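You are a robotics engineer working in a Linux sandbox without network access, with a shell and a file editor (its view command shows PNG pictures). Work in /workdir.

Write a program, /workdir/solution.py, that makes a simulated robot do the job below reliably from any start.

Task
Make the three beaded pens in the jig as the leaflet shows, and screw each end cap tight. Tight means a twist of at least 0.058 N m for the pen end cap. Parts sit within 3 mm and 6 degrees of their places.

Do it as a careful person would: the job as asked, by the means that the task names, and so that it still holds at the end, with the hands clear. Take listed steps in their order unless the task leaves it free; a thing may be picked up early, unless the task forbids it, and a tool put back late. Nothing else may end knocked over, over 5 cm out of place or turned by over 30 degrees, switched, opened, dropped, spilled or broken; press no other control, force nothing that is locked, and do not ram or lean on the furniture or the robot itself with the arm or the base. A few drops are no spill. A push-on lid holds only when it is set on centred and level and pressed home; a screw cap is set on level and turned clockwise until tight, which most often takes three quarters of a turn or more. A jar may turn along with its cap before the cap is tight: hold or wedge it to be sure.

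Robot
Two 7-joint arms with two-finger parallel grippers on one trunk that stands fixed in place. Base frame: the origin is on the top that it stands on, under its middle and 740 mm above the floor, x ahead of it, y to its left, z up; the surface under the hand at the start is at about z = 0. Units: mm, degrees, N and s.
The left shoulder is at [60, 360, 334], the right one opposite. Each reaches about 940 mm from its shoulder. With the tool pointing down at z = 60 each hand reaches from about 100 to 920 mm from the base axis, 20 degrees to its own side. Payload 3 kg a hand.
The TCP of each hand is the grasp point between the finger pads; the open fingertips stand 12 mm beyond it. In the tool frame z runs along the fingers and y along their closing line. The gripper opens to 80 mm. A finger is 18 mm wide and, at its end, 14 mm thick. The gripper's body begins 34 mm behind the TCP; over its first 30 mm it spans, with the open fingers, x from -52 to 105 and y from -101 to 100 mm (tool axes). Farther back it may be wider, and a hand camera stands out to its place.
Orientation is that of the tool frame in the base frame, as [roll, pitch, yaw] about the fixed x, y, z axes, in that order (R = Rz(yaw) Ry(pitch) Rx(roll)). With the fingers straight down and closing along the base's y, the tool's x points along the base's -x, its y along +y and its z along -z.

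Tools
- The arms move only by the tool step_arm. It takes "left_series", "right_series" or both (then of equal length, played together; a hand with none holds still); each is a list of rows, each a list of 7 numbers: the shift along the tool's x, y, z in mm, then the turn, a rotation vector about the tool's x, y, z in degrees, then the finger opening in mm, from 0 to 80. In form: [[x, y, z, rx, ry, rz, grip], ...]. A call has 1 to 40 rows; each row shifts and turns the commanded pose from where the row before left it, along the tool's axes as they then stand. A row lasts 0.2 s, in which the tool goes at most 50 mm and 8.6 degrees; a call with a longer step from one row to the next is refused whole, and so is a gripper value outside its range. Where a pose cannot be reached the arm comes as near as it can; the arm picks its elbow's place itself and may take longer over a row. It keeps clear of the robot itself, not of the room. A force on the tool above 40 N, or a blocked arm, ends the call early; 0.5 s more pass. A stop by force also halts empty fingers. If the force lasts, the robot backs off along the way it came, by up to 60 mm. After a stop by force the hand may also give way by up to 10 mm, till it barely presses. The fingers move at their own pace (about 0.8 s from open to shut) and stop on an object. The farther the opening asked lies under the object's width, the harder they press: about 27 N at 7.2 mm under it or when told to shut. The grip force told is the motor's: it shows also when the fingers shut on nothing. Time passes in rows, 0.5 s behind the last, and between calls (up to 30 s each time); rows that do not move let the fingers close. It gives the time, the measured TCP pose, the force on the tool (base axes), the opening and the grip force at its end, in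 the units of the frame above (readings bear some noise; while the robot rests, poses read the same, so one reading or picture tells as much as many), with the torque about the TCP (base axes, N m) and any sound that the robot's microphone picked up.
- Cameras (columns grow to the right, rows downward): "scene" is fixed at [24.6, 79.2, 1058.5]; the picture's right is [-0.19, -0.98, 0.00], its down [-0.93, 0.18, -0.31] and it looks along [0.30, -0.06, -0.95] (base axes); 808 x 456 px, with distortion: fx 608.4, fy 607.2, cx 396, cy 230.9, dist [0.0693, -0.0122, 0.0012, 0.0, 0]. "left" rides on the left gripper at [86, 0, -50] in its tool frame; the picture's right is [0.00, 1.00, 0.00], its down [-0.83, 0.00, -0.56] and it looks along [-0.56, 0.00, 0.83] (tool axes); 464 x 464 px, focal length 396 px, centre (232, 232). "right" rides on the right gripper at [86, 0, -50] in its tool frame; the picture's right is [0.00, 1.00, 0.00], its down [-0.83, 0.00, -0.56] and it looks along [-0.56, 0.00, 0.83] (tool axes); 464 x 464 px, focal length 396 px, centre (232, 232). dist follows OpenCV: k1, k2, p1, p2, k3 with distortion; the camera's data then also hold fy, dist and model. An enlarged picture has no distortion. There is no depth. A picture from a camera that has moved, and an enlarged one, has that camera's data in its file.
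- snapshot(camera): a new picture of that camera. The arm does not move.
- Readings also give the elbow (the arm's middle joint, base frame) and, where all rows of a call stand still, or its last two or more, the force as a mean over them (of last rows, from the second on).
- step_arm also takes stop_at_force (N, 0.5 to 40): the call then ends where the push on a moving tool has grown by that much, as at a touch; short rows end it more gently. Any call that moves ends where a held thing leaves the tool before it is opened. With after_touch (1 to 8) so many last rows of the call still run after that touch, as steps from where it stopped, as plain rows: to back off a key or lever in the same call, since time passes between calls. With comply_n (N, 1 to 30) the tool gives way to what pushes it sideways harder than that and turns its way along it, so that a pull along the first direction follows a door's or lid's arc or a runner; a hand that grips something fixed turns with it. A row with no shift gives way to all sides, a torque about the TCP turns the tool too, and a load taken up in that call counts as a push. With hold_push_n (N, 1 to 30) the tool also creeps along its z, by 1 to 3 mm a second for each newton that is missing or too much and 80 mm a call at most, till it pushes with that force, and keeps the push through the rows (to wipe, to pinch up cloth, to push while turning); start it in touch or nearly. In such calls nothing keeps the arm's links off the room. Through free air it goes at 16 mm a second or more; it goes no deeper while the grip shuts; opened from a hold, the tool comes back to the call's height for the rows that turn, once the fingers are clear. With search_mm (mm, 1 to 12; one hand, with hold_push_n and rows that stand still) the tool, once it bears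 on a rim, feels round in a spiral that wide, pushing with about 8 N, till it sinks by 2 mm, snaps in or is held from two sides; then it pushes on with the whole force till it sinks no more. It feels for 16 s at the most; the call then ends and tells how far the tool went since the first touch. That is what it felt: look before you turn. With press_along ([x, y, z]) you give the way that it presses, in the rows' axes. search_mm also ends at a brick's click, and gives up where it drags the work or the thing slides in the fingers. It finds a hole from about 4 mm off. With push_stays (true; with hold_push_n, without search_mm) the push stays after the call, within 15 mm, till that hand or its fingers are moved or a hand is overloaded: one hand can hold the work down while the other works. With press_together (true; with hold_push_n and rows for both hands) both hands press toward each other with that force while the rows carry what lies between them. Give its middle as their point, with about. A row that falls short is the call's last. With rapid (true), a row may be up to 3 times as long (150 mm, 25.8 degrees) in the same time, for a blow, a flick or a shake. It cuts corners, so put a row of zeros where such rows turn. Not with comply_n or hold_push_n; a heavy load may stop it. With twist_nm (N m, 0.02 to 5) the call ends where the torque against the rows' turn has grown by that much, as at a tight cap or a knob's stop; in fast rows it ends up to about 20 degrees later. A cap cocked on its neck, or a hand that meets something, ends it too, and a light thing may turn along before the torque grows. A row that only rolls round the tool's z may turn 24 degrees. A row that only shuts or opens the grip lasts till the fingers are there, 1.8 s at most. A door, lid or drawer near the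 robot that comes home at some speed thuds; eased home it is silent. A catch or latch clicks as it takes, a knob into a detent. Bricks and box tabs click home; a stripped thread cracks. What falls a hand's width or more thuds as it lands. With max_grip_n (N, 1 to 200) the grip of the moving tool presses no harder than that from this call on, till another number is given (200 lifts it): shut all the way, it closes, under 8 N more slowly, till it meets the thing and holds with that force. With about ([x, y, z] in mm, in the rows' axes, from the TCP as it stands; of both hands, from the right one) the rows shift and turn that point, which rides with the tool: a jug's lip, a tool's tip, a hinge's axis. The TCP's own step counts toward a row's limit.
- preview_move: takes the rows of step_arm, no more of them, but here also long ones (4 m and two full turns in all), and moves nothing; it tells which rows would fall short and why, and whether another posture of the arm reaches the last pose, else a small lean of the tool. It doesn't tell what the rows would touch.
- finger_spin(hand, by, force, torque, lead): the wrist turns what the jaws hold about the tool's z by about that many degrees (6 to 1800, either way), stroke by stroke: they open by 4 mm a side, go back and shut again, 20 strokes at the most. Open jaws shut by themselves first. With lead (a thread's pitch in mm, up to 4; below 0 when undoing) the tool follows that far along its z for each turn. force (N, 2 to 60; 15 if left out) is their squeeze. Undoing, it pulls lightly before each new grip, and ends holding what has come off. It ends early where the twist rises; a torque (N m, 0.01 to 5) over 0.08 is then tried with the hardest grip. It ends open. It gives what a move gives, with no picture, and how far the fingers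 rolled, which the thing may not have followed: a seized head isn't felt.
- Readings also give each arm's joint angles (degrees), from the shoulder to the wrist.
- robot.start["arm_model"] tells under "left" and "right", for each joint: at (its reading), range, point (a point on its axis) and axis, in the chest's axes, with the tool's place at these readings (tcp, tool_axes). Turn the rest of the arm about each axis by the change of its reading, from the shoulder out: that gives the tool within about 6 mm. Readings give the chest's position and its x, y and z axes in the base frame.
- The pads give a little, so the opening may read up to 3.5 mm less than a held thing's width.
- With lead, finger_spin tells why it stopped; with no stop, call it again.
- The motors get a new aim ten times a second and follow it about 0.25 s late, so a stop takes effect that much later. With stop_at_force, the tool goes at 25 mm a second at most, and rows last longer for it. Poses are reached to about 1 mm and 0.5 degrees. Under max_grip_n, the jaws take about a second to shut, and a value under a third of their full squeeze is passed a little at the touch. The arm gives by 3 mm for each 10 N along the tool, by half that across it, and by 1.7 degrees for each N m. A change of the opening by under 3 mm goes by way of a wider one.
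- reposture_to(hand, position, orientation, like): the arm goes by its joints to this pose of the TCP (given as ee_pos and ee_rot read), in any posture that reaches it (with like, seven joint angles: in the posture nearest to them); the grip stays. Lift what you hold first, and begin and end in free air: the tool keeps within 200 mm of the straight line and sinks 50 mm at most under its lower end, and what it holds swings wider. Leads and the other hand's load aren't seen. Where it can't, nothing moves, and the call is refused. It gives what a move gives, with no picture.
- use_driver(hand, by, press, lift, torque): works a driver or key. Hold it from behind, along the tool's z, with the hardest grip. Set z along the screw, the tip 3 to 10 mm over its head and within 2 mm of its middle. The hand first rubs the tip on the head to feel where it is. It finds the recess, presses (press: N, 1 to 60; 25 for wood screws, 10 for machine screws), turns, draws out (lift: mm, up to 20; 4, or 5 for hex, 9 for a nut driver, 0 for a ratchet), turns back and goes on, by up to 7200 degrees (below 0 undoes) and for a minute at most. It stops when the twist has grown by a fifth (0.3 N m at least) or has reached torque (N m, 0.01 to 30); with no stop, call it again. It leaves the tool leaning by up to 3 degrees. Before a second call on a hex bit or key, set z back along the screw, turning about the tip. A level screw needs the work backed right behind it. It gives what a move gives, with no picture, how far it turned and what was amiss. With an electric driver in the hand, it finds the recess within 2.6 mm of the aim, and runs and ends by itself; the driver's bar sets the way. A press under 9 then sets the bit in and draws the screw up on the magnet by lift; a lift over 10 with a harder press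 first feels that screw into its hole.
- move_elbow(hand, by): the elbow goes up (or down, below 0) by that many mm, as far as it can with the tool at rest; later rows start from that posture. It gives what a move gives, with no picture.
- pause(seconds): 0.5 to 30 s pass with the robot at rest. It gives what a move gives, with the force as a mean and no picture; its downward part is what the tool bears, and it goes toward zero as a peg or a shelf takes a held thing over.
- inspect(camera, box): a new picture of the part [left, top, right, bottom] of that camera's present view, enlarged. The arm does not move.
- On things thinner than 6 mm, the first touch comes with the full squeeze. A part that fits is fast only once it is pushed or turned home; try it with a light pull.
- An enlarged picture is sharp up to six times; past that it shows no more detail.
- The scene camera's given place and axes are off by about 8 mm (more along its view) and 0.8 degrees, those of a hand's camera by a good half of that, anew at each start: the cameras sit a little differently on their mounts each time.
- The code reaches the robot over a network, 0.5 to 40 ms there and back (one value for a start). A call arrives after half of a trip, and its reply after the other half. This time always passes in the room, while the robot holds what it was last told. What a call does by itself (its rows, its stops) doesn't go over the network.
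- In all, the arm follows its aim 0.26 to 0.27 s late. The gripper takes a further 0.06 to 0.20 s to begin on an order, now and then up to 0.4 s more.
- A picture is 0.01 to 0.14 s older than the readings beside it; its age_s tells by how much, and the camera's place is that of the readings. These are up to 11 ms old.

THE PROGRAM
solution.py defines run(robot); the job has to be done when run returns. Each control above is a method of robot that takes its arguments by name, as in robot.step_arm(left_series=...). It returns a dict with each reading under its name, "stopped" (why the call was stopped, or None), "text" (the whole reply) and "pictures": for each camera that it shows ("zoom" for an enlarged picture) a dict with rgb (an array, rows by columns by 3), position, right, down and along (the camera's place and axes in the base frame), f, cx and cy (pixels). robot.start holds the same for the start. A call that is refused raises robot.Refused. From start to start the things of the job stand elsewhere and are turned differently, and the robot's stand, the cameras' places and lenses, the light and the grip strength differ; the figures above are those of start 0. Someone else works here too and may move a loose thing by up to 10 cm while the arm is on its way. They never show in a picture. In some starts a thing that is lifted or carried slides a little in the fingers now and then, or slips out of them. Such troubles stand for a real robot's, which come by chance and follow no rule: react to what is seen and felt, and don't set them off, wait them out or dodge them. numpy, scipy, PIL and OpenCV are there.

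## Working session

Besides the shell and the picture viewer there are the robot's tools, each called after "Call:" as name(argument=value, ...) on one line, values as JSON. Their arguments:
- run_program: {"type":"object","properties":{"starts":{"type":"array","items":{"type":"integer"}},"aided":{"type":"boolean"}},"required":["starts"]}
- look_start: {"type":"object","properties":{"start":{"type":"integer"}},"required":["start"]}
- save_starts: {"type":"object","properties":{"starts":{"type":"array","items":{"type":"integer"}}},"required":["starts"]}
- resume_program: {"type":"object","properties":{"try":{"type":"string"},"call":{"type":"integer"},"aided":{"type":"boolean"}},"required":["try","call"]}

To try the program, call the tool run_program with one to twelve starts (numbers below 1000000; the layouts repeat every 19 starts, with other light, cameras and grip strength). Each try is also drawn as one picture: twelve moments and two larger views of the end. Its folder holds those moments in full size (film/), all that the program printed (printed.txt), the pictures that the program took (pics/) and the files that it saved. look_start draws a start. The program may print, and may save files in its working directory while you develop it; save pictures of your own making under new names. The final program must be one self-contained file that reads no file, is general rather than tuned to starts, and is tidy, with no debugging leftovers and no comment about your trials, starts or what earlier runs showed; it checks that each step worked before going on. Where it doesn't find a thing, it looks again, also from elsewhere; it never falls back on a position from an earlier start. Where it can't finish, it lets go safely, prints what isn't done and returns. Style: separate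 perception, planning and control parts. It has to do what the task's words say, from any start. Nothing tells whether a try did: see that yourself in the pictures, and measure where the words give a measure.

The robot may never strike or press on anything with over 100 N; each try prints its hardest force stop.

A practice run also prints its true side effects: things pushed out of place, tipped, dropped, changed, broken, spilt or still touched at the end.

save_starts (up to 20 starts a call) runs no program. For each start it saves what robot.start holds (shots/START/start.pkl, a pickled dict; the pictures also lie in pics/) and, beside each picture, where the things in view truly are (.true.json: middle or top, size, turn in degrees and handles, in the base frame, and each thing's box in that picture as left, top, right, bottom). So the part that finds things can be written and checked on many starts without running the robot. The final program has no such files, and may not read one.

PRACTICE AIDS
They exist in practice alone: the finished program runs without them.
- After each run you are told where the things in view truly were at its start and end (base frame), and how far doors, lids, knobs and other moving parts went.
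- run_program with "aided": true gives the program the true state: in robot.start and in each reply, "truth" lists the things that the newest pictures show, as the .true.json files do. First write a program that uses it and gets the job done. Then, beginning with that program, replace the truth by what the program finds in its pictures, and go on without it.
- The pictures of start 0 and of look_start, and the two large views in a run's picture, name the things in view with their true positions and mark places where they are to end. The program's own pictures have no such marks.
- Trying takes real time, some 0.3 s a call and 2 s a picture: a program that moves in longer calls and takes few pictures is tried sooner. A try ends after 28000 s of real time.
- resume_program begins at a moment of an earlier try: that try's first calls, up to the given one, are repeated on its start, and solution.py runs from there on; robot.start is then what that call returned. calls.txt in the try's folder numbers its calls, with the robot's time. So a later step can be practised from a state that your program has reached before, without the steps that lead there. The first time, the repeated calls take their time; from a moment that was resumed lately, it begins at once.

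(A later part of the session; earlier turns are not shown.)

```bash
cd /workdir && cat src/e_cell.py
```

```text
class Cell:
    """Both arms and what is known of the scene: takes the arms about and has them look."""
    SURVEY = (((260, 500, 0), 55, 34, 400), ((450, 420, 0), -10, 34, 400), ((230, 250, 0), -20, 34, 400),     # place, yaw, tilt
              ((430, 170, 0), 30, 34, 400), ((480, 60, 40), -70, 0, 400), ((250, 30, 0), -70, 34, 400),       # and distance,
              ((480, 0, 40), 0, -15, 380), ((480, 40, 40), 45, 5, 400))                                       # for the left arm
    OUTSKIRTS = ((680, 200, 0), (660, 480, 0), (330, 640, 0), (80, 600, 0), (110, 160, 0))
    CLOSE_UPS = ((330, 0, -110), (150, 25, -30), (50, 0, 55), (150, -20, 115), (50, 0, -70), (260, 0, 70))    # depth, tilt, yaw

    def __init__(self, robot):
        readings = dict(robot.start)
        self.arms = [Arm(robot, name, readings) for name in ("left", "right")]
        feet = [Column(arm.kinematics.shoulder, 400.0, 103.0) for arm in self.arms]
        self.scene = Scene(feet + [Column(np.array([4.0, 0.0]), 400.0, 70.0)])
        self.blanks, self.lost_at = [], None        # where a close look showed nothing, and where a part went missing

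    def go(self, arm, goal, opening, then=()):
        """Takes an arm by a free way to a pose from which it can go on to others. Returns whether there was one."""
        for _ in range(2):
            ways = carrying_routes(self.scene, arm.kinematics, arm.aim, goal, max(opening, arm.width), arm.load)
            legs = next((legs for legs in ways if arm.can_follow(sum(legs, []), then)), None)
            if not legs:
                break
            with suppress(OutOfReach):
                arm.move(*legs, opening=opening)
                return not then or arm.can_follow(then)
        return False

    def park(self, arm):
        """Takes an arm out of the other's way and puts its elbow up."""
        rest = Pose(np.array([500.0, 590.0 * arm.side, 450.0]), 10.0 * arm.side)
        if np.linalg.norm(arm.p - rest.p) < 20:
            return
        for height in (200.0, 290.0, 380.0):
            if self.go(arm, rest, arm.opening):
                break
            with suppress(OutOfReach):
                arm.move([arm.kinematics.eased(arm.aim.at_height(z)) for z in np.linspace(arm.p[2], max(arm.p[2], height), 9)[1:]])
        if arm.p[2] < 280:
            raise Setback(f"the {arm.name} arm finds no way up")
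        if arm.swivelled or np.linalg.norm(arm.p - rest.p) > 20:
            arm.straighten(rest)

    def travel(self, arm, goal, opening=None, then=()):
        self.park(self.other(arm))
        return self.go(arm, goal, arm.opening if opening is None else opening, then)

    def other(self, arm):
        return self.arms[arm is self.arms[0]]

    def visit(self, arm, options):
        """Goes to the first of the options that it can get to."""
        return any(self.travel(arm, option.pose) for option in distinct(options, 12))

    def arms_for(self, place):
        return sorted(self.arms, key=lambda arm: abs(arm.kinematics.radius(place) - 490))

    def look(self, arm, places, depths, count, reach, views=(), but=None, along=None):
        """Close views from several sides, aimed at the first of some places."""
        views = list(views)
        for _ in range(count):
            eyes = [view.eye for view in views]
            if self.visit(arm, viewpoints(self.scene, arm.kinematics, places[0], depths, arm.aim.yaw, arm.width, arm.load, eyes, but, along=along)):
                views.append(arm.close_view(*places, reach=reach))
        return views

    def look_down(self, arm, places):
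        return [arm.fine_views()[1] for place in places
                if self.visit(arm, overviews(self.scene, arm.kinematics, place, 400.0, arm.aim.yaw, arm.width, arm.load))]

    def sweep_table(self, shift):
        """Views of the whole table: all of them, and those from straight above once more, finer."""
        views, fine = [], []
        for arm in self.arms:
            self.park(arm)
        for arm in self.arms:
            for place, yaw, tilt, distance in self.SURVEY:
                pose = Pose.looking_at(np.add(place, shift) * [1, arm.side, 1], yaw * arm.side, tilt, distance)
                if self.travel(arm, pose):
                    whole, *finer = arm.fine_views() if tilt == CAMERA_DOWN_TILT else [arm.view()]
                    views.append(whole)
                    fine += finer
        return views, fine

    def survey(self):
        """Calibrates the cameras and finds the furniture and the parts."""
        scene, views, fine = self.scene, [], []
        for arm in self.arms:
            arm.move([arm.aim.at_height(max(arm.p[2], 400.0))])
        for shift in ((0, 0, 0), (30, -40, 0), (-25, 35, 0)):
            views, fine = (old + new for old, new in zip((views, fine), self.sweep_table(shift)))
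            spots = calibrate([arm.camera for arm in self.arms], views)
            for view in fine:
                view.place()
            scene.peg_board, scene.barrel_board, scene.jig = find_flat(FLATS, [view for view in views if view.axes[2, 2] < -0.95])
            scene.leaflet = find_leaflet(spots, [view for view in views if abs(view.eye[1]) < 300])
            if scene.leaflet and min(fit.support for fit in scene.flats) > 0.35:
                scene.pens = read_labels(scene.jig, fine)
                scene.parts = find_barrels(fine, scene.holes()[:len(HOLDERS_AT)])
                scene.parts += find_small_parts(scene, fine, scene.is_open, 28)
                return
        raise Setback("the jig, the boards and the leaflet were not all found")

    def sight_sockets(self, arm):
        """Close views of the jig's sockets from all round, each with the socket's place and pixel.
        There are none if the jig is not where it was."""
        scene, sightings = self.scene, []
        sockets = [scene.socket(pen) for pen in scene.pens]
        for depth, tilt, yaw in self.CLOSE_UPS:
            yaw = arm.kinematics.middle_yaw(sockets[1]) + arm.kinematics.sense * yaw
            if self.visit(arm, viewpoints(scene, arm.kinematics, sockets[1], (depth, depth + 60), yaw, arm.width, None, [], lean=tilt)):
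                views = [(arm.close_view(place - 10 * UP, reach=32.0), place) for place in filter(arm.faces, sockets)]
                fits = [measure_socket([view], place, scene.jig.R) for view, place in views]
                if len(fits) > 1 and max(fit.support for fit in fits) < 0.2:
                    return []
                sightings += [(view, place, view.project(fit.p)) for (view, place), fit in zip(views, fits) if fit.support > 0.35]
        return sightings

    def calibrate_near(self, arm):
        """Refines an arm's camera on the jig's sockets."""
        for _ in range(3):
            sightings = self.sight_sockets(arm)
            if len(sightings) >= 8 and calibrate_near(arm.camera, sightings, self.scene.socket(self.scene.pens[1])):
                return
            self.refind(arm, JIG)
        raise Setback("the jig's sockets are not seen")

    def refind(self, arm, model):
        """Looks for a flat thing that may have been moved."""
        old = self.scene.flats[FLATS.index(model)]
        arm.rise(max(0.0, 200.0 - arm.p[2]))
        views = self.look_down(arm, old.p + np.array([[0, 60, 0], [0, -60, 0]]))
        for new in find_flat([model], views) if views else []:
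            if new.support > 0.3 and np.linalg.norm(new.p - old.p) < 150:
                self.scene.shift(FLATS.index(model), new)

    def rescan(self, views, kind, colour, most):
        """Adds what these views show beside what is known: barrels or small parts, whichever is missed."""
        scene = self.scene

        def is_new(place):
            known = [part.p for part in scene.parts] + self.blanks
            return scene.is_open(place) and all(np.linalg.norm((place - other)[:2]) > 9 for other in known)

        if kind is BARREL:
            scene.parts += [part for part in find_barrels(views, scene.holes()) if is_new(part.p) and part.support > 0.3]
            scene.parts += find_fallen(views, colour, [part.p for part in scene.parts + [pen.barrel for pen in scene.pens] if part and part.kind is BARREL])
        else:
            scene.parts += [part for part in find_small_parts(scene, views, is_new, most) if is_new(part.p)]

    def look_round(self, place):
        """Views round a place where a part went missing; what it lay on may have been moved."""
        arm = self.arms_for(place)[0]
        views = self.look_down(arm, place * [1, 1, 0] + np.array([[-30, 60, 0], [50, 0, 0], [-30, -60, 0]]))
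        for model, fit in zip(FLATS, self.scene.flats):
            if views and is_gone(model, fit, views):
                self.refind(arm, model)
        return views

    def searches(self, kind, colour):
        """Looks further each time that it is asked: where a part was lost, more closely at what it
        may be taken for, all over the table and along its edges."""
        for shift in (None, (0, 0, 0), (35, -45, 0), (-35, 45, 0)):
            if shift:
                fine = self.sweep_table(shift)[1]
                self.scene.parts = [part for part in self.scene.parts if part.sure]
                self.rescan(fine, kind, colour, 40)
                self.blanks = []
                yield
            for _ in range(2):
                if self.lost_at is not None:
                    place, self.lost_at = self.lost_at, None
                    self.rescan(self.look_round(place), kind, colour, 10)
                    yield
            for part in self.scene.lookalikes(kind, colour)[:4]:
                self.examine(self.arms_for(part.p)[0], part)
                yield
            for arm in self.arms if shift else ():
                self.rescan(self.look_down(arm, np.add(self.OUTSKIRTS, shift) * [1, arm.side, 1]), kind, colour, 15)
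                yield

    def look_at_part(self, arms, part, count, views=(), along=None):
        """Adds so many close views of a loose part, by the first arm that can."""
        if part.sunk:
            places, depths, reach = [part.tip, part.tip - 75 * UP], (45, 90), 14.0
        else:
            places, depths, reach = [part.p, *part.ends][:1 + 2 * (part.kind is BARREL)], (110, 180, 260), 26.0
        wanted = len(views) + count
        for arm in arms:
            views = self.look(arm, places, depths, wanted - len(views), reach, views, part, along)
        return views

    def examine_barrel(self, arms, part):
        views = self.look_at_part(arms, part, 2 if part.sunk else 3)
        if views and part.sunk:
            foot, _, depth = min(self.scene.holes(), key=lambda hole: np.linalg.norm(hole[0] - part.p))
            seen = measure_barrel(views, foot, bearing(part.R[:, 0]), depth)
            return seen if seen.support > 0.3 else None
        colour = min(BARREL.colours, key=lambda name: colour_misfit(part.hsv, name))
        seen = views and [measure_fallen(views, [(part.p, part.R)]), *find_fallen(views, colour, [])]
        return max((one for one in seen if one.support > 0.3 and np.linalg.norm(one.p - part.p) < 60), key=lambda one: one.support, default=None)

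    def examine_small_part(self, arms, part):
        views = self.look_at_part(arms, part, 2)
        seen = views and measure_part(part, views)
        if views and (not seen or seen.lean > 0 or seen.support < 0.55):
            views = self.look_at_part(arms, part, 1, views)
            seen = measure_part(seen or part, views)
        for _ in range(3 if seen and seen.kind is DAISY else 0):
            seen, clear = find_hole(seen, views)
            if clear:
                break
            views = self.look_at_part(arms, part, 1, views, seen.axis)
        return seen or None

    def examine(self, arm, part):
        """Looks closely at a part and notes what is really there."""
        scene = self.scene
        if arm.swivelled:
            self.park(arm)
        seen = (self.examine_barrel if part.kind is BARREL else self.examine_small_part)((arm, self.other(arm)), part)
        scene.parts = [other for other in scene.parts if other is not part
                       and not (seen and np.linalg.norm((other.p - seen.p)[:2]) < 9)] + ([seen] if seen else [])
        if seen:
            seen.examined = True
        else:
            self.blanks.append(part.p)
            self.lost_at = part.p if part.sure else self.lost_at
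        return seen

    def find(self, kind, colour, pen, choice):
        """A loose part of that kind and colour for a pen, looked at closely. Of several it takes the
        easiest to grip, or as a later choice another."""
        searches = self.searches(kind, colour)
        for _ in range(50):
            candidates = self.scene.candidates(kind, colour)
            if candidates:
                best = {part: next(self.grasps(part, pen), None) for part in [part for part in candidates if part.sure] or candidates[:1]}
                part = sorted(best, key=lambda part: best[part].cost if best[part] else np.inf)[choice % len(best)]
                seen = self.examine(best[part].arm if best[part] else self.arms_for(part.p)[0], part)
                if seen in self.scene.candidates(kind, colour):
                    return seen
            elif next(searches, True):
                break
        return None

    def grasps(self, part, pen):
        """Both arms' grasps that lead on to the pen, if one is given, or bring the part to a better place; the best first."""
        def of(arm, how):
            leads_on = {}
            far = abs(arm.kinematics.radius(part.p) - 490) / 150 + 0.7 * (arm.p[2] > 400)
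            for option in islice(grasps(self.scene, arm.kinematics, part, *how), 300):
                load = option.load
                key = (*np.round(np.divide(upright_tilts(load), 6)), round(abs(load.R[1, 0])), round(load.p @ load.axis / 15))
                if pen and option.direct and key not in leads_on:
                    leads_on[key] = any(placings(self.scene, arm.kinematics, load, option.opening, pen, option.pose.yaw, part))
                if not option.direct or leads_on.get(key):
                    yield replace(option, cost=option.cost + far, arm=arm)

        for how in (COARSE, FINE):
            yield from merge(*(of(arm, how) for arm in self.arms), key=lambda option: option.cost)

    def measure_pen(self, arm, pen):
        """Looks at where a pen's rod stands."""
        for _ in range(2):
            foot = self.scene.socket(pen) * [1, 1, 0] + PLATE_TOP * UP
            views = self.look(arm, foot + np.outer([2 * BARREL_HALF, 48], UP), (45, 90), 2, 12.0)
            yaw = bearing((pen.barrel.R @ [1, 0, 0]) if pen.barrel else self.scene.jig.R[:, 1])
            barrel = views and measure_barrel(views, foot, yaw, SOCKET_TOP - PLATE_TOP, pen.beaded)
            if barrel and barrel.support > 0.25:
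                pen.barrel = barrel
                return views
            self.refind(arm, JIG)
        raise Setback(f"the {pen.colour} barrel is not seen in its socket")

    def measure_seat(self, arm, pen, kind, below, turns, highest):
        """Looks at how a part sits on a pen, on top of so many others."""
        seat, views = pen.seat(kind, below), []
        place = pen.barrel.p + seat * pen.barrel.axis
        for _ in range(3):
            views = self.look(arm, [place, place + 6 * UP], (75, 110, 150), 1 + (len(turns) > 5), 24.0, views)
            fit = views and measure_seat(kind, pen.barrel, seat, views, turns, highest)
            if fit and fit.support > (0.25 if kind is DAISY else 0.4):
                return replace(fit, p=fit.p - place)
        return None

    def measure_mouth(self, arm, pen):
        """Looks at where a pen's socket is."""
        for _ in range(2):
            socket = self.scene.socket(pen)
            views = self.look(arm, [socket, socket - 20 * UP], (190, 260), 2, 28.0)
            fit = views and measure_socket(views, socket, self.scene.jig.R)
            if fit and fit.support > 0.35:
                return fit.p
            self.refind(arm, JIG)
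        raise Setback(f"the {pen.colour} socket is not seen")
```

```bash
cd /workdir && cat src/f_job.py
```

```text
# ======================================================================================
# The job
# ======================================================================================

LEAFLET_STEPS = (       # what each step adds to the pink, the teal and the black pen
    ((BARREL, "pink"), (BARREL, "teal"), (BARREL, "black")),
    ((ROUND, "green"), (ROUND, "orange"), (ROUND, "red")),
    ((DAISY, "white"), (WOODEN, "brown"), (LANTERN, "gold")),
    ((ROUND, "pink"), (ROUND, "blue"), (ROUND, "purple")),
    ((CAP, "chrome"), (CAP, "chrome"), (CAP, "chrome")))
GRIP_N, TOUCH_N = 22.0, 3.0


class Assembly:
    """Takes the parts to their pens, one by one, and checks each step."""

    def __init__(self, cell):
        self.cell, self.scene = cell, cell.scene

    def make_room(self, wanted):
        """Moves aside the parts that could not be gripped once the pens stand."""
        parts = {part: None for kind, colour in wanted for part in self.scene.candidates(kind, colour) if part.sure and kind is not BARREL}
        for part in shut_in(self.scene, [arm.kinematics for arm in self.cell.arms], parts):
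            try:
                seen = self.cell.examine(self.cell.arms_for(part.p)[0], part)
                if seen:
                    self.set_down(self.take(seen, None, []).arm)
            except Setback as setback:
                print(f"making room: {setback}")
                self.recover()

    def fit(self, pen, kind, colour):
        """Puts a pen's next part on. Returns whether that worked."""
        failed = []
        for attempt in range(12):
            try:
                if self.fell_on(pen, kind):
                    return True
                part = self.cell.find(kind, colour, pen, attempt // 4)
                if not part:
                    return False
                grasp = self.take(part, pen, failed)
                if grasp.direct:
                    self.mount(grasp.arm, pen)
                    return True
                self.set_down(grasp.arm)
            except Setback as setback:
                print(f"{colour} {kind.name}: {setback}")
                self.recover()
        return False

    def fell_on(self, pen, kind):
        """Whether a part that was lost over its pen has come to sit on it."""
        lost_at = self.cell.lost_at
        if kind is BARREL or lost_at is None or np.linalg.norm((lost_at - pen.barrel.p)[:2]) > 30:
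            return False
        arm = self.cell.arms_for(lost_at)[0]
        self.cell.measure_pen(arm, pen)
        if not self.is_seated(arm, pen, kind, spun([np.eye(3)], np.arange(0.0, kind.period or 1.0, 6.0))):
            return False
        self.cell.lost_at = None
        pen.stack.append(kind)
        return True

    def recover(self):
        """Leaves both hands empty and clear."""
        for arm in self.cell.arms:
            with suppress(Setback):
                if arm.load:
                    arm.rise(max(0.0, 200.0 - arm.p[2]))
                    self.set_down(arm)
            with suppress(Setback):
                if arm.opening == 0:
                    self.cell.lost_at = arm.p
                    arm.release(max(arm.width, arm.gripped_width) + FINGER_PLAY)
                arm.rise(max(0.0, 200.0 - arm.p[2]))

    def approach(self, part, pen, failed):
        """Brings an open hand over a part, for a grasp that has not failed before. Returns the grasp."""
        options = (option for option in self.cell.grasps(part, pen) if not any(option.pose.near(pose) for pose in failed[-3:]))
        for grasp in distinct(options, 25):
            if self.cell.travel(grasp.arm, grasp.pose.raised(clear_height(part)), grasp.opening, then=[grasp.pose]):
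                return grasp
        failed.clear()
        raise Setback("no way to grip it was found")

    def take(self, part, pen, failed):
        """Picks a part up, and notes the grasp if that fails. Returns the grasp."""
        grasp = self.approach(part, pen, failed)
        failed.append(grasp.pose)
        self.pick(grasp, part)
        failed.pop()
        return grasp

    def pick(self, grasp, part):
        arm, clear = grasp.arm, clear_height(part)
        arm.settle(grasp.pose.raised(clear))
        now = measure_again(part, arm.close_view(*part.ends, reach=16.0))
        if now.support < 0.25:
            raise Setback("it is no longer where it was seen")
        pose = grasp.pose.shifted((now.tip - part.tip if part.kind is BARREL else now.p - part.p) * [1, 1, 0])
        arm.settle(pose.raised(clear))
        arm.reach_down(-clear * UP)
        arm.grip(GRIP_N)
        if not -3.5 < arm.width - grasp.width < 2.5 or arm.width < 1.0:
            arm.release(grasp.opening)
            raise Setback("the fingers did not get it")
        load = grasp.load.carried(pose.p, pose.R).seen_from(arm.p, arm.R)
        for lift in (7.0, clear - 7.0):
            arm.rise(lift, 8.0)
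            if arm.burden() > 0.8:
                arm.feel((pose.p[2] - arm.p[2]) * UP, 5.0, 2.0)
                arm.release(grasp.opening)
                raise Setback("it sticks to its board")
        self.scene.parts.remove(part)
        arm.load = arm.gripped = replace(load, p=load.p * [1, 0, 1])
        if self.check_load(arm) > 18 and part.sunk:
            arm.feel(-clear * UP, TOUCH_N, 2.0)
            arm.release(grasp.opening)
            self.scene.parts.append(part)
            raise Setback("it slid in the fingers")

    @staticmethod
    def check_load(arm):
        """Looks at how the part lies in the fingers. Returns how far its ends have moved."""
        before = arm.load
        arm.load = measure_load(arm.gripped, arm.close_view(*before.carried(arm.p, arm.R).ends, reach=16.0))
        if arm.load.kind is not BARREL and np.linalg.norm(arm.load.p - arm.gripped.p) > 2.5:
            arm.gripped = arm.load
        return np.linalg.norm(arm.load.ends - before.ends, axis=1).max()

    def set_down(self, arm):
        opening = arm.width + FINGER_PLAY
        spot = next((option for option in distinct(set_downs(self.scene, arm.kinematics, arm.load, opening, arm.p), 12)
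                     if self.cell.travel(arm, option.pose.raised(20), then=[option.pose])), None)
        if not spot:
            raise Setback("no place to set it down was found")
        arm.feel(-20.5 * UP, TOUCH_N, 2.0)
        self.scene.parts.append(replace(arm.load.carried(arm.p, arm.R), support=0.6))
        arm.release(opening)
        arm.rise(40)

    def mount(self, arm, pen):
        """Puts the held part on its rod, or a barrel in its socket, and lets go."""
        kind, opening = arm.load.kind, arm.width + FINGER_PLAY
        for roll in (0, 20, 20, 20):
            if kind is BARREL:
                arm.gripped = replace(arm.gripped, R=arm.gripped.R @ turn(roll * UP))
                mouth, way = self.cell.measure_mouth(arm, pen), UP
            else:
                self.cell.measure_pen(arm, pen)
                mouth, way = pen.barrel.tip, pen.barrel.axis
            self.check_load(arm)
            goal = self.hover(arm, pen, mouth, opening)
            if self.enter(arm, goal, mouth, way):
                break
        else:
            raise Setback("it would not go on")
        if kind is CAP and goal.tilt == 0:
            arm.roll_about(arm.load.p, max(-100.0, arm.kinematics.middle_yaw(arm.p) - 140 - arm.aim.yaw))
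        placed = arm.load.carried(arm.p, arm.R)
        arm.release(opening)
        arm.rise(max(PLATE_TOP + 2 * BARREL_HALF + 25 - arm.p[2], 20.0), 12.0)
        if kind is BARREL:
            self.cell.measure_pen(arm, pen)
        elif not self.is_seated(arm, pen, kind, spun([placed.R], (-12, -6, 0, 6, 12) if kind.period else (0,))):
            self.cell.lost_at = pen.barrel.p
            raise Setback("it is not seen on its pen")
        pen.stack.append(kind)

    def hover(self, arm, pen, mouth, opening):
        """Brings the held part above the mouth, by more than it may slide on the way. Returns the pose at which to let go."""
        above = 40.0 if arm.load.kind is BARREL else 14.0
        for _ in range(3):
            goal = next((option.pose for option in distinct(placings(self.scene, arm.kinematics, arm.load, opening, pen, arm.aim.yaw), 12)
                         if self.cell.travel(arm, entering(arm.load, option.pose, mouth).raised(above), then=[option.pose])), None)
            if not goal:
                raise Setback("as it is held, it cannot be put on")
            if self.check_load(arm) < 1.5:
                break
        return goal

    def enter(self, arm, goal, mouth, way):
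        """Feels the part in, trying round about if it meets the rim. Returns whether it went home."""
        kind, start = arm.load.kind, entering(arm.load, goal, mouth)
        travel = (start.p[2] - goal.p[2]) / way[2]
        for aside in [np.zeros(3), *circle(2.2 if kind is BARREL else 1.2, 0.0, 6)[:-1]]:
            arm.move([start.shifted(aside).raised(3)], row_mm=4.0)
            arm.settle(start.shifted(aside).raised(3), 0.2)
            if arm.feel(-min(10.0, travel + 6) * way, TOUCH_N, 1.0):
                arm.feel(-(max(travel - 7, 0) + (3 if kind in (BARREL, CAP) else 0)) * way, TOUCH_N + 1, 3.0)
            if arm.p[2] < goal.p[2] + (2.2 if kind is CAP else 4.0):
                return True
            arm.move([arm.aim.at_height(start.p[2] + 3)], row_mm=4.0)
        return False

    def is_seated(self, arm, pen, kind, turns):
        fit = self.cell.measure_seat(arm, pen, kind, None, turns, 12.0)
        return fit and abs(fit.p[2]) < (5.0 if kind is CAP else 3.0)


class Finishing:
    """Works on a pen in its socket: sets its beads square and screws its cap tight."""
    SEAT_NM, PROOF_NM = 0.05, 0.072     # the twists at which a cap has come down, and to which it is then brought
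    CAP_HOLD, BARREL_PLAY = BARREL_HALF + 8.5, 8.0

    def __init__(self, cell, pen):
        self.cell, self.pen = cell, pen
        self.arm = min(cell.arms, key=lambda arm: abs(arm.kinematics.radius(pen.barrel.p) - 490) + 100 * (arm.p[2] > 400))
        self.middle_yaw = self.arm.kinematics.middle_yaw(pen.barrel.p)

    def hold(self, rise, yaw, width):
        """Brings the open fingers round the pen, so far above its barrel's middle."""
        arm = self.arm
        if arm.swivelled:
            self.cell.park(arm)
        self.cell.measure_pen(arm, self.pen)
        pose, above = (Pose(self.pen.barrel.p + height * self.pen.barrel.axis, yaw) for height in (rise, self.CAP_HOLD + 25))
        if not self.cell.travel(arm, above, width + 9.0, then=[pose]):
            raise Setback("the pen cannot be reached")
        arm.settle(above)
        arm.reach_down(pose.p - above.p)
        arm.settle(pose)

    def hold_cap(self, yaw):
        self.hold(self.CAP_HOLD, self.middle_yaw + yaw, 2 * CAP.radius)

    def leave(self):
        self.arm.release(self.arm.width + 9.0 * (self.arm.opening == 0))
        self.arm.rise(self.pen.barrel.p[2] + self.CAP_HOLD + 35 - self.arm.p[2])

    def skew(self):
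        """How far the pen's bead that is not round, if it has one, is turned against the jig."""
        for index, kind in enumerate(self.pen.stack):
            fit = kind.flats and self.cell.measure_seat(self.arm, self.pen, kind, index, spun([np.eye(3)], np.arange(0.0, kind.period, 5.0)), 2.0)
            if fit:
                return wrap(bearing(fit.R[:, 0]) - bearing(self.cell.scene.jig.R[:, 0]), kind.period)
        return None

    def true_bead(self):
        """Turns the top bead, which is not round, in line with the jig if it is not."""
        kind = self.pen.stack[-1]
        for _ in range(3):
            skew = self.skew()
            if skew is None or abs(skew) < 6:
                return
            end = self.middle_yaw - skew / 2
            end += wrap(bearing(self.cell.scene.jig.R[:, 0]) + kind.flats[-1] - 90 - end, kind.period)
            self.hold(self.pen.seat(kind, -1) + 10.5, end + skew, 2 * kind.radius)
            self.arm.grip(10.0)
            self.arm.roll_about(np.zeros(3), -skew)
            self.leave()

    def spin_down(self):
        """Spins the cap a turn at a time, with the fingers kept off the bead below it. Returns whether the twist rose."""
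        self.hold_cap(120.0)
        height = self.arm.p[2]
        for _ in range(9):
            if self.arm.spin(300, 20.0, self.SEAT_NM, 0.7):
                return True
            self.arm.settle(self.arm.aim.at_height(height), 0.2)
        return False

    def screw_down(self):
        """Runs the cap down its thread, and backs it off again if it binds too high."""
        seated = self.spin_down()
        self.leave()
        self.cell.measure_pen(self.arm, self.pen)
        fit = self.cell.measure_seat(self.arm, self.pen, CAP, None, [np.eye(3)], 12.0)
        if not fit:
            self.pen.stack.remove(CAP)
            self.cell.lost_at = self.pen.barrel.p
            raise Setback("it is no longer on its pen")
        if seated and fit.p[2] > 1.6:
            self.hold_cap(-120.0)
            self.arm.spin(-200, 20.0, 0.08, -0.7)
            self.leave()
        if not seated or fit.p[2] > 1.6:
            raise Setback("it does not run down its thread")

    def prove(self):
        """Twists the cap in strokes too short for the barrel to turn over in its socket, till two have met the twist."""
        arm, met = self.arm, 0
        self.hold_cap(70.0)
        for _ in range(7):
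            arm.grip(200.0)
            met += arm.wrench(22.0, self.PROOF_NM)
            arm.roll_about(np.zeros(3), 6.0)
            if met == 2:
                return
            arm.release(2 * CAP.radius + 9.0)
        raise Setback("it does not take the twist")

    def true_up(self, skew):
        """Turns the gripped pen to the end of its play in the socket, then back till barrel and bead are equally
        near their places, and stands it upright. The skew is the bead's at that end."""
        arm, barrel = self.arm, self.pen.barrel
        arm.wrench(16.0, 0.02)
        against_barrel = 0.0 if skew is None else np.clip(skew + self.BARREL_PLAY, -10.0, 10.0)
        arm.roll_about(np.zeros(3), self.BARREL_PLAY + 0.5 - against_barrel / 2)
        arm.settle(replace(arm.aim, p=barrel.p - (BARREL_HALF - barrel.sunk / 2) * barrel.axis).at_height(arm.p[2]))
        self.leave()
        self.cell.measure_pen(arm, self.pen)
        if self.pen.barrel.lean > 3.0 or self.pen.barrel.p[2] > PLATE_TOP + BARREL_HALF + 2:
            raise Setback("the pen does not stand straight in its socket")


def straighten(assembly, pen):
    try:
        Finishing(assembly.cell, pen).true_bead()
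    except Setback as setback:
        print(f"the {pen.colour} pen's {pen.stack[-1].name}: {setback}")
        assembly.recover()


def tighten(assembly, pen):
    """Finishes a capped pen. Returns whether its cap is tight."""
    tight, skew = False, None
    for _ in range(4):
        finishing = Finishing(assembly.cell, pen)
        try:
            if CAP not in pen.stack and not assembly.fit(pen, CAP, "chrome"):
                break
            if not tight:
                finishing.screw_down()
                skew = finishing.skew()
            finishing.prove()
            tight = True
            finishing.true_up(skew)
            break
        except Setback as setback:
            print(f"the {pen.colour} pen's cap: {setback}")
            assembly.recover()
    return tight


def run(robot):
    cell = Cell(robot)
    assembly, undone = Assembly(cell), []
    try:
        cell.survey()
        for arm in cell.arms[::-1]:
            cell.calibrate_near(arm)
        assembly.make_room(sum(LEAFLET_STEPS, ()))
        pens = sorted(cell.scene.pens, key=lambda pen: BARREL.colours.index(pen.colour))
        for count, step in enumerate(LEAFLET_STEPS):
            for pen, (kind, colour) in zip(pens, step):
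                if len(pen.stack) < count or not assembly.fit(pen, kind, colour):
                    undone.append(f"the {colour} {kind.name} is not on the {pen.colour} pen")
                elif kind.flats:
                    straighten(assembly, pen)
                elif kind is CAP and not tighten(assembly, pen):
                    undone.append(f"the {pen.colour} pen's cap is not proved tight")
    except Setback as setback:
        undone.append(f"the pens are not finished, as {setback}")
        assembly.recover()
    for arm in cell.arms:
        with suppress(Setback):
            cell.park(arm)
    print("Not done: " + "; ".join(undone) if undone else "The three pens are made and their caps are tight.")
```

```bash
cd /workdir && cp -r src src_032 && awk 'length>132{print FILENAME":"FNR": "$0}' src/*.py; sed -n 95,125p src/b2_fit.py; cat build.py
```

```text
src/b3_shapes.py:59:         lines += [ring(band[0], end * band[1], 0, end * 37, 0.5, sides=8), ring(tip[0], end * tip[1], end * 37, end * 90, 1.0, sides=8),
src/b3_shapes.py:86:     lines = [Lines.through([corner - half * face, corner + half * face], sides[i - 1], sides[i], *((0.0, 0.3) if i % 12 == 6 else (1.0, 0.0)))
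src/b3_shapes.py:142:     return np.array([[centre[0] + sx * half_x, centre[1] + sy * half_y, z] for sx, sy in ((1, -1), (1, 1), (-1, 1), (-1, -1), (1, -1))])
src/b3_shapes.py:161:     return Shape(lines=[*ridges(low, high, 6, 0.4, 1.0), ring(*high, 0, 90, 1.0, 1.0, sides=6), ring(*low, 0, -90, 0.0, 0.4, sides=6)])
src/b4_scene.py:28: CAP = Kind("end cap", cap_shape(), (leaning((0, 360), (45, 60), (90, 12), (160, 45)), directions(18, 180)), 6.35, 15.0, ("chrome",), reversible=False)
src/b4_scene.py:240:                 Column(self.leaflet.p + run / 2 * heading(yaw), LEAFLET_TOP / 2, 0.0, (run / 2, LEAFLET_HALF + 5), yaw, LEAFLET_SLOPE),
src/b4_scene.py:267:         misfits, limit = np.array([[colour_misfit(part.hsv, name) for name in kind.colours] for part in parts]), 4.0 if kind is BARREL else 2.5
src/b4_scene.py:278:         return sorted((part for part in self.parts if not part.examined and may_be(part)), key=lambda part: colour_misfit(part.hsv, colour))
src/b5_survey.py:84:     return best_fit(shape, patches, [(R @ [foot, middle, 0], R) for middle in middles], spread=(2, 5, 0, 0, 0, 0.5), frame=R, reaches=(3, 1.5, 0.8))
src/b5_survey.py:115:     patches, hsv, best = [Patch(view, place, 14 + np.abs(shifts).max()) for view in views], colour_at(views, place, 6.0), (0.0, None)
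src/b5_survey.py:184:     starts = sorted(((fit.p, R) for R in spun([fit.R], range(-28, 30, 4))), key=lambda start: -judge(shape, patches, *start, reach=0.3).evidence)
src/b5_survey.py:205:     """Where a view shows a streak of a colour, as long and as wide as a barrel's body: how clearly, its middle and its direction."""
src/b5_survey.py:208:     flat, yaws, scores = np.where(view.shows(points), sample(strange, view.project(points)), np.float32(3.0)), np.arange(0.0, 180.0, 5.0), []
src/b5_survey.py:236:         middles = place + np.array([(z - 10) / sight[2] * sight + shift * direction for z in np.arange(6.0, 75.0, 3.0) for shift in range(-9, 10, 3)])
src/b5_survey.py:239:         seeing = sorted((view for view in views if view.shows(place + along * direction).all()), key=lambda view: np.linalg.norm(view.eye - place))[:3]
src/b5_survey.py:243:             cost = cost + sample(blurred, view.project(points), cv2.BORDER_REPLICATE) @ np.where(np.abs(along[:, 0]) < 30, 1.0, -1.0) / 7 / len(seeing)
src/b5_survey.py:261:     fit = refine(part.shape, [Patch(view, part.p, 0.5 * part.kind.length + 10)], part.p, part.R, spread=(0.7, 0.7, 0.1, 0.3, 0.3, 1))
src/b5_survey.py:299:     shifts = np.array([rise * barrel.axis + shift for rise in np.arange(-2.0, highest, 0.7) for shift in shift_grid(1.5, 0.5, [0.0])])
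src/c_plan.py:82:                 step = np.degrees(slopes @ np.linalg.solve(slopes.transpose(0, 2, 1) @ slopes + 150 * np.eye(6), miss[..., None]))[..., 0]
src/c_plan.py:99: HAND = np.vstack([balls_in([-19, -101, -150], [19, 101, -34], 10.0, 15.0, 4.0), balls_in([-52, -11, -80], [-28, 11, -44], 8.0, 9.0, 4.0),
src/c_plan.py:101:                   [[*centre, 15.0] for z in (-117, -140) for centre in circle(34, z, 12)[:-1]], [[0, 0, -165, 50], [0, 0, -210, 55]]])
src/c_plan.py:115:     groups = [((p[:, None] + shift + balls[:, :3] @ R.transpose(0, 2, 1)).astype(np.float32), balls[:, 3]) for balls, shift in groups]
src/c_plan.py:156:             ready += [replace(option, cost=option.cost + extra) for option, extra in zip(some, surcharge(some)) if np.isfinite(extra)]
src/c_plan.py:179:         return np.where(reached & (floor > least_floor) & (rest > least), 4 * np.clip((ample - rest) / (ample - least), 0, 1) ** 2, np.inf)
src/c_plan.py:195:     aside = 70.0 if load and load.kind is BARREL and load.p[0] > 10 else 0.0        # to see past a barrel that lies before the camera
src/c_plan.py:196:     for (rank, depth), tilt, way in product(enumerate(depths), (0, -20, 20, 40, -35, 55), kinematics.yaws(place, yaw + np.arange(-180, 180, 20))):
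src/c_plan.py:208:     poses = [Pose.looking_at(place, way, tilt, height) for tilt in (CAMERA_DOWN_TILT, 20, 5, 48) for way in kinematics.yaws(place, range(-180, 180, 20))]
src/c_plan.py:209:     options = [Option(abs(pose.yaw - yaw) / 80 + abs(pose.tilt - CAMERA_DOWN_TILT) / 8 + strain(kinematics, pose), pose, opening) for pose in poses]
src/c_plan.py:219:         return [(bearing(line) - 90, turn_onto(line, unit(line * [1, 1, 0])), 0.1 * angle_between(line, line * [1, 1, 0])) for line in lines]
src/c_plan.py:225:         found += [(yaw, np.eye(3), askew)] if kind is ROUND or askew > 85 and kind is not BARREL else [(yaw, squared, 0.3 * askew)] if askew < 16 else []
src/c_plan.py:231:     tilts = [np.degrees(np.arctan2(sign * load.axis[0], -sign * load.axis[2])) for sign in ((1, -1) if load.kind.reversible else (1,))]
src/c_plan.py:279:                 cost = rank / 2 + abs(tilt) / 20 + poor + strain(kinematics, pose, clear_height(part)) + (kind is DAISY and width > 15) / 2
src/c_plan.py:282:                     upright = [abs(tilt) for tilt in upright_tilts(load) if askew < 6 and poor < 4.5 and (kind is not CAP or abs(tilt) < 20)]
src/c_plan.py:284:                         options.append(Option(cost + askew / 2 + upright[0] / 25 + 2 * (kind is CAP and upright[0] > 5), pose, width + FINGER_PLAY, load))
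src/c_plan.py:286:                         options.append(Option(cost + 9 + min(askew, 8) / 2 + least_unrest(load) / 8, pose, width + FINGER_PLAY, load, direct=False))
src/c_plan.py:301:     room = np.minimum(distance_to(scene.obstacles() + scene.slabs(), spots, 50.0), distance_to(scene.screens(), spots + 45 * UP, 130.0) / 2.6)
src/c_plan.py:311:     barrels = [Part(BARREL, scene.socket(pen) * [1, 1, 0] + (PLATE_TOP + BARREL_HALF) * UP, np.eye(3), None, sunk=1.0) for pen in scene.pens]
src/c_plan.py:313:                     pens=[replace(pen, stack=[BARREL, ROUND, DAISY, ROUND, CAP], barrel=barrel) for pen, barrel in zip(scene.pens, barrels)])
src/c_plan.py:328:             options.append(Option(cost + placed.unrest / 4 + abs(tilt) / 60 + (height + lowest) / 4 + strain(kinematics, pose, 30), pose, opening, load))
src/c_plan.py:346:             options.append(Option(rank / 2 + abs(tilt) / 25 + abs(way - near_yaw) / 200 + (kind is CAP and way < kinematics.middle_yaw(place) - 30) * 3 + strain(kinematics, pose, 50), pose, opening, load))
src/c_plan.py:360:     return [replace(pose, p=kinematics.shoulder + (r0 + share * (r1 - r0)) * heading(a0 + share * (a1 - a0))).at_height(pose.p[2]) for pose, share in poses]
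src/d_arm.py:13:         self.kinematics = Kinematics(readings["arm_model"][name], np.array(readings["chest position"]), np.transpose(readings["chest axes"]))
src/d_arm.py:72:             return max(np.linalg.norm(b.p - a.p) / row_mm, np.hypot(b.yaw - a.yaw, b.tilt - a.tilt) / (self.ROLL_DEG if rolling else self.ROW_DEG), 1e-6)
src/d_arm.py:132:         return self.play([self.aim.shifted(shift * (1 - rest / max(length, 1e-6))) for rest in left[left <= length]], stop_at_force=force)
src/e_cell.py:64:             if self.visit(arm, viewpoints(self.scene, arm.kinematics, places[0], depths, arm.aim.yaw, arm.width, arm.load, eyes, but, along=along)):
src/e_cell.py:112:             if self.visit(arm, viewpoints(scene, arm.kinematics, sockets[1], (depth, depth + 60), yaw, arm.width, None, [], lean=tilt)):
src/e_cell.py:148:             scene.parts += find_fallen(views, colour, [part.p for part in scene.parts + [pen.barrel for pen in scene.pens] if part and part.kind is BARREL])
src/e_cell.py:202:         return max((one for one in seen if one.support > 0.3 and np.linalg.norm(one.p - part.p) < 60), key=lambda one: one.support, default=None)
src/e_cell.py:239:                 best = {part: next(self.grasps(part, pen), None) for part in [part for part in candidates if part.sure] or candidates[:1]}
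src/f_job.py:24:         parts = {part: None for kind, colour in wanted for part in self.scene.candidates(kind, colour) if part.sure and kind is not BARREL}
src/f_job.py:177:             goal = next((option.pose for option in distinct(placings(self.scene, arm.kinematics, arm.load, opening, pen, arm.aim.yaw), 12)
src/f_job.py:237:             fit = kind.flats and self.cell.measure_seat(self.arm, self.pen, kind, index, spun([np.eye(3)], np.arange(0.0, kind.period, 5.0)), 2.0)
    return gx / floor, gy / floor


def edge_field(gx, gy, faint=2.0):
    """Complex picture: its size tells how clearly an edge is there (0 to 1), its angle is
    twice that of the edge's normal."""
    xx, yy, xy = (gx * gx).sum(2), (gy * gy).sum(2), (gx * gy).sum(2)
    return (xx - yy + 2j * xy) / (xx + yy + faint ** 2)


class Patch:
    """The part of a view round a place, made ready for edge fitting."""
    FINEST_MM = 0.11

    def __init__(self, view, place, reach):
        self.view = view
        mm_per_px, size = max(view.depth(place), 50.0) / view.f, np.array(view.rgb.shape[1::-1])
        low = np.clip(np.floor(view.project(place) - 1.25 * reach / mm_per_px), 0, size - 24).astype(int)
        high = np.clip(np.ceil(view.project(place) + 1.25 * reach / mm_per_px), low + 24, size).astype(int)
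        crop = view.rgb[low[1]:high[1], low[0]:high[0]]
        self.zoom = min(1.0, mm_per_px / self.FINEST_MM)
        self.rgb = cv2.resize(crop, None, fx=self.zoom, fy=self.zoom, interpolation=cv2.INTER_AREA)
        self.low, self.mm_per_px = low, mm_per_px / self.zoom
        self.gx, self.gy = sharp_gradients(self.rgb)

    def project(self, points):
        return (self.view.project(points) - self.low + 0.5) * self.zoom - 0.5

    def edges_of(self, shape, p, R):
        """The shape's visible edges: places in space, pixels, normals, weights."""
        at, along, weight = shape.edges(R.T @ (self.view.eye - p))
"""python3 build.py [dev]  -> solution.py"""
import glob,sys
s=''.join(open(f).read() for f in sorted(glob.glob('/workdir/src/*.py')))
for extra in sys.argv[1:]: s+='\n\n'+open(f'/workdir/dev/{extra}.py').read()
compile(s,'solution.py','exec'); open('/workdir/solution.py','w').write(s); print(len(s.splitlines()),'lines')
```

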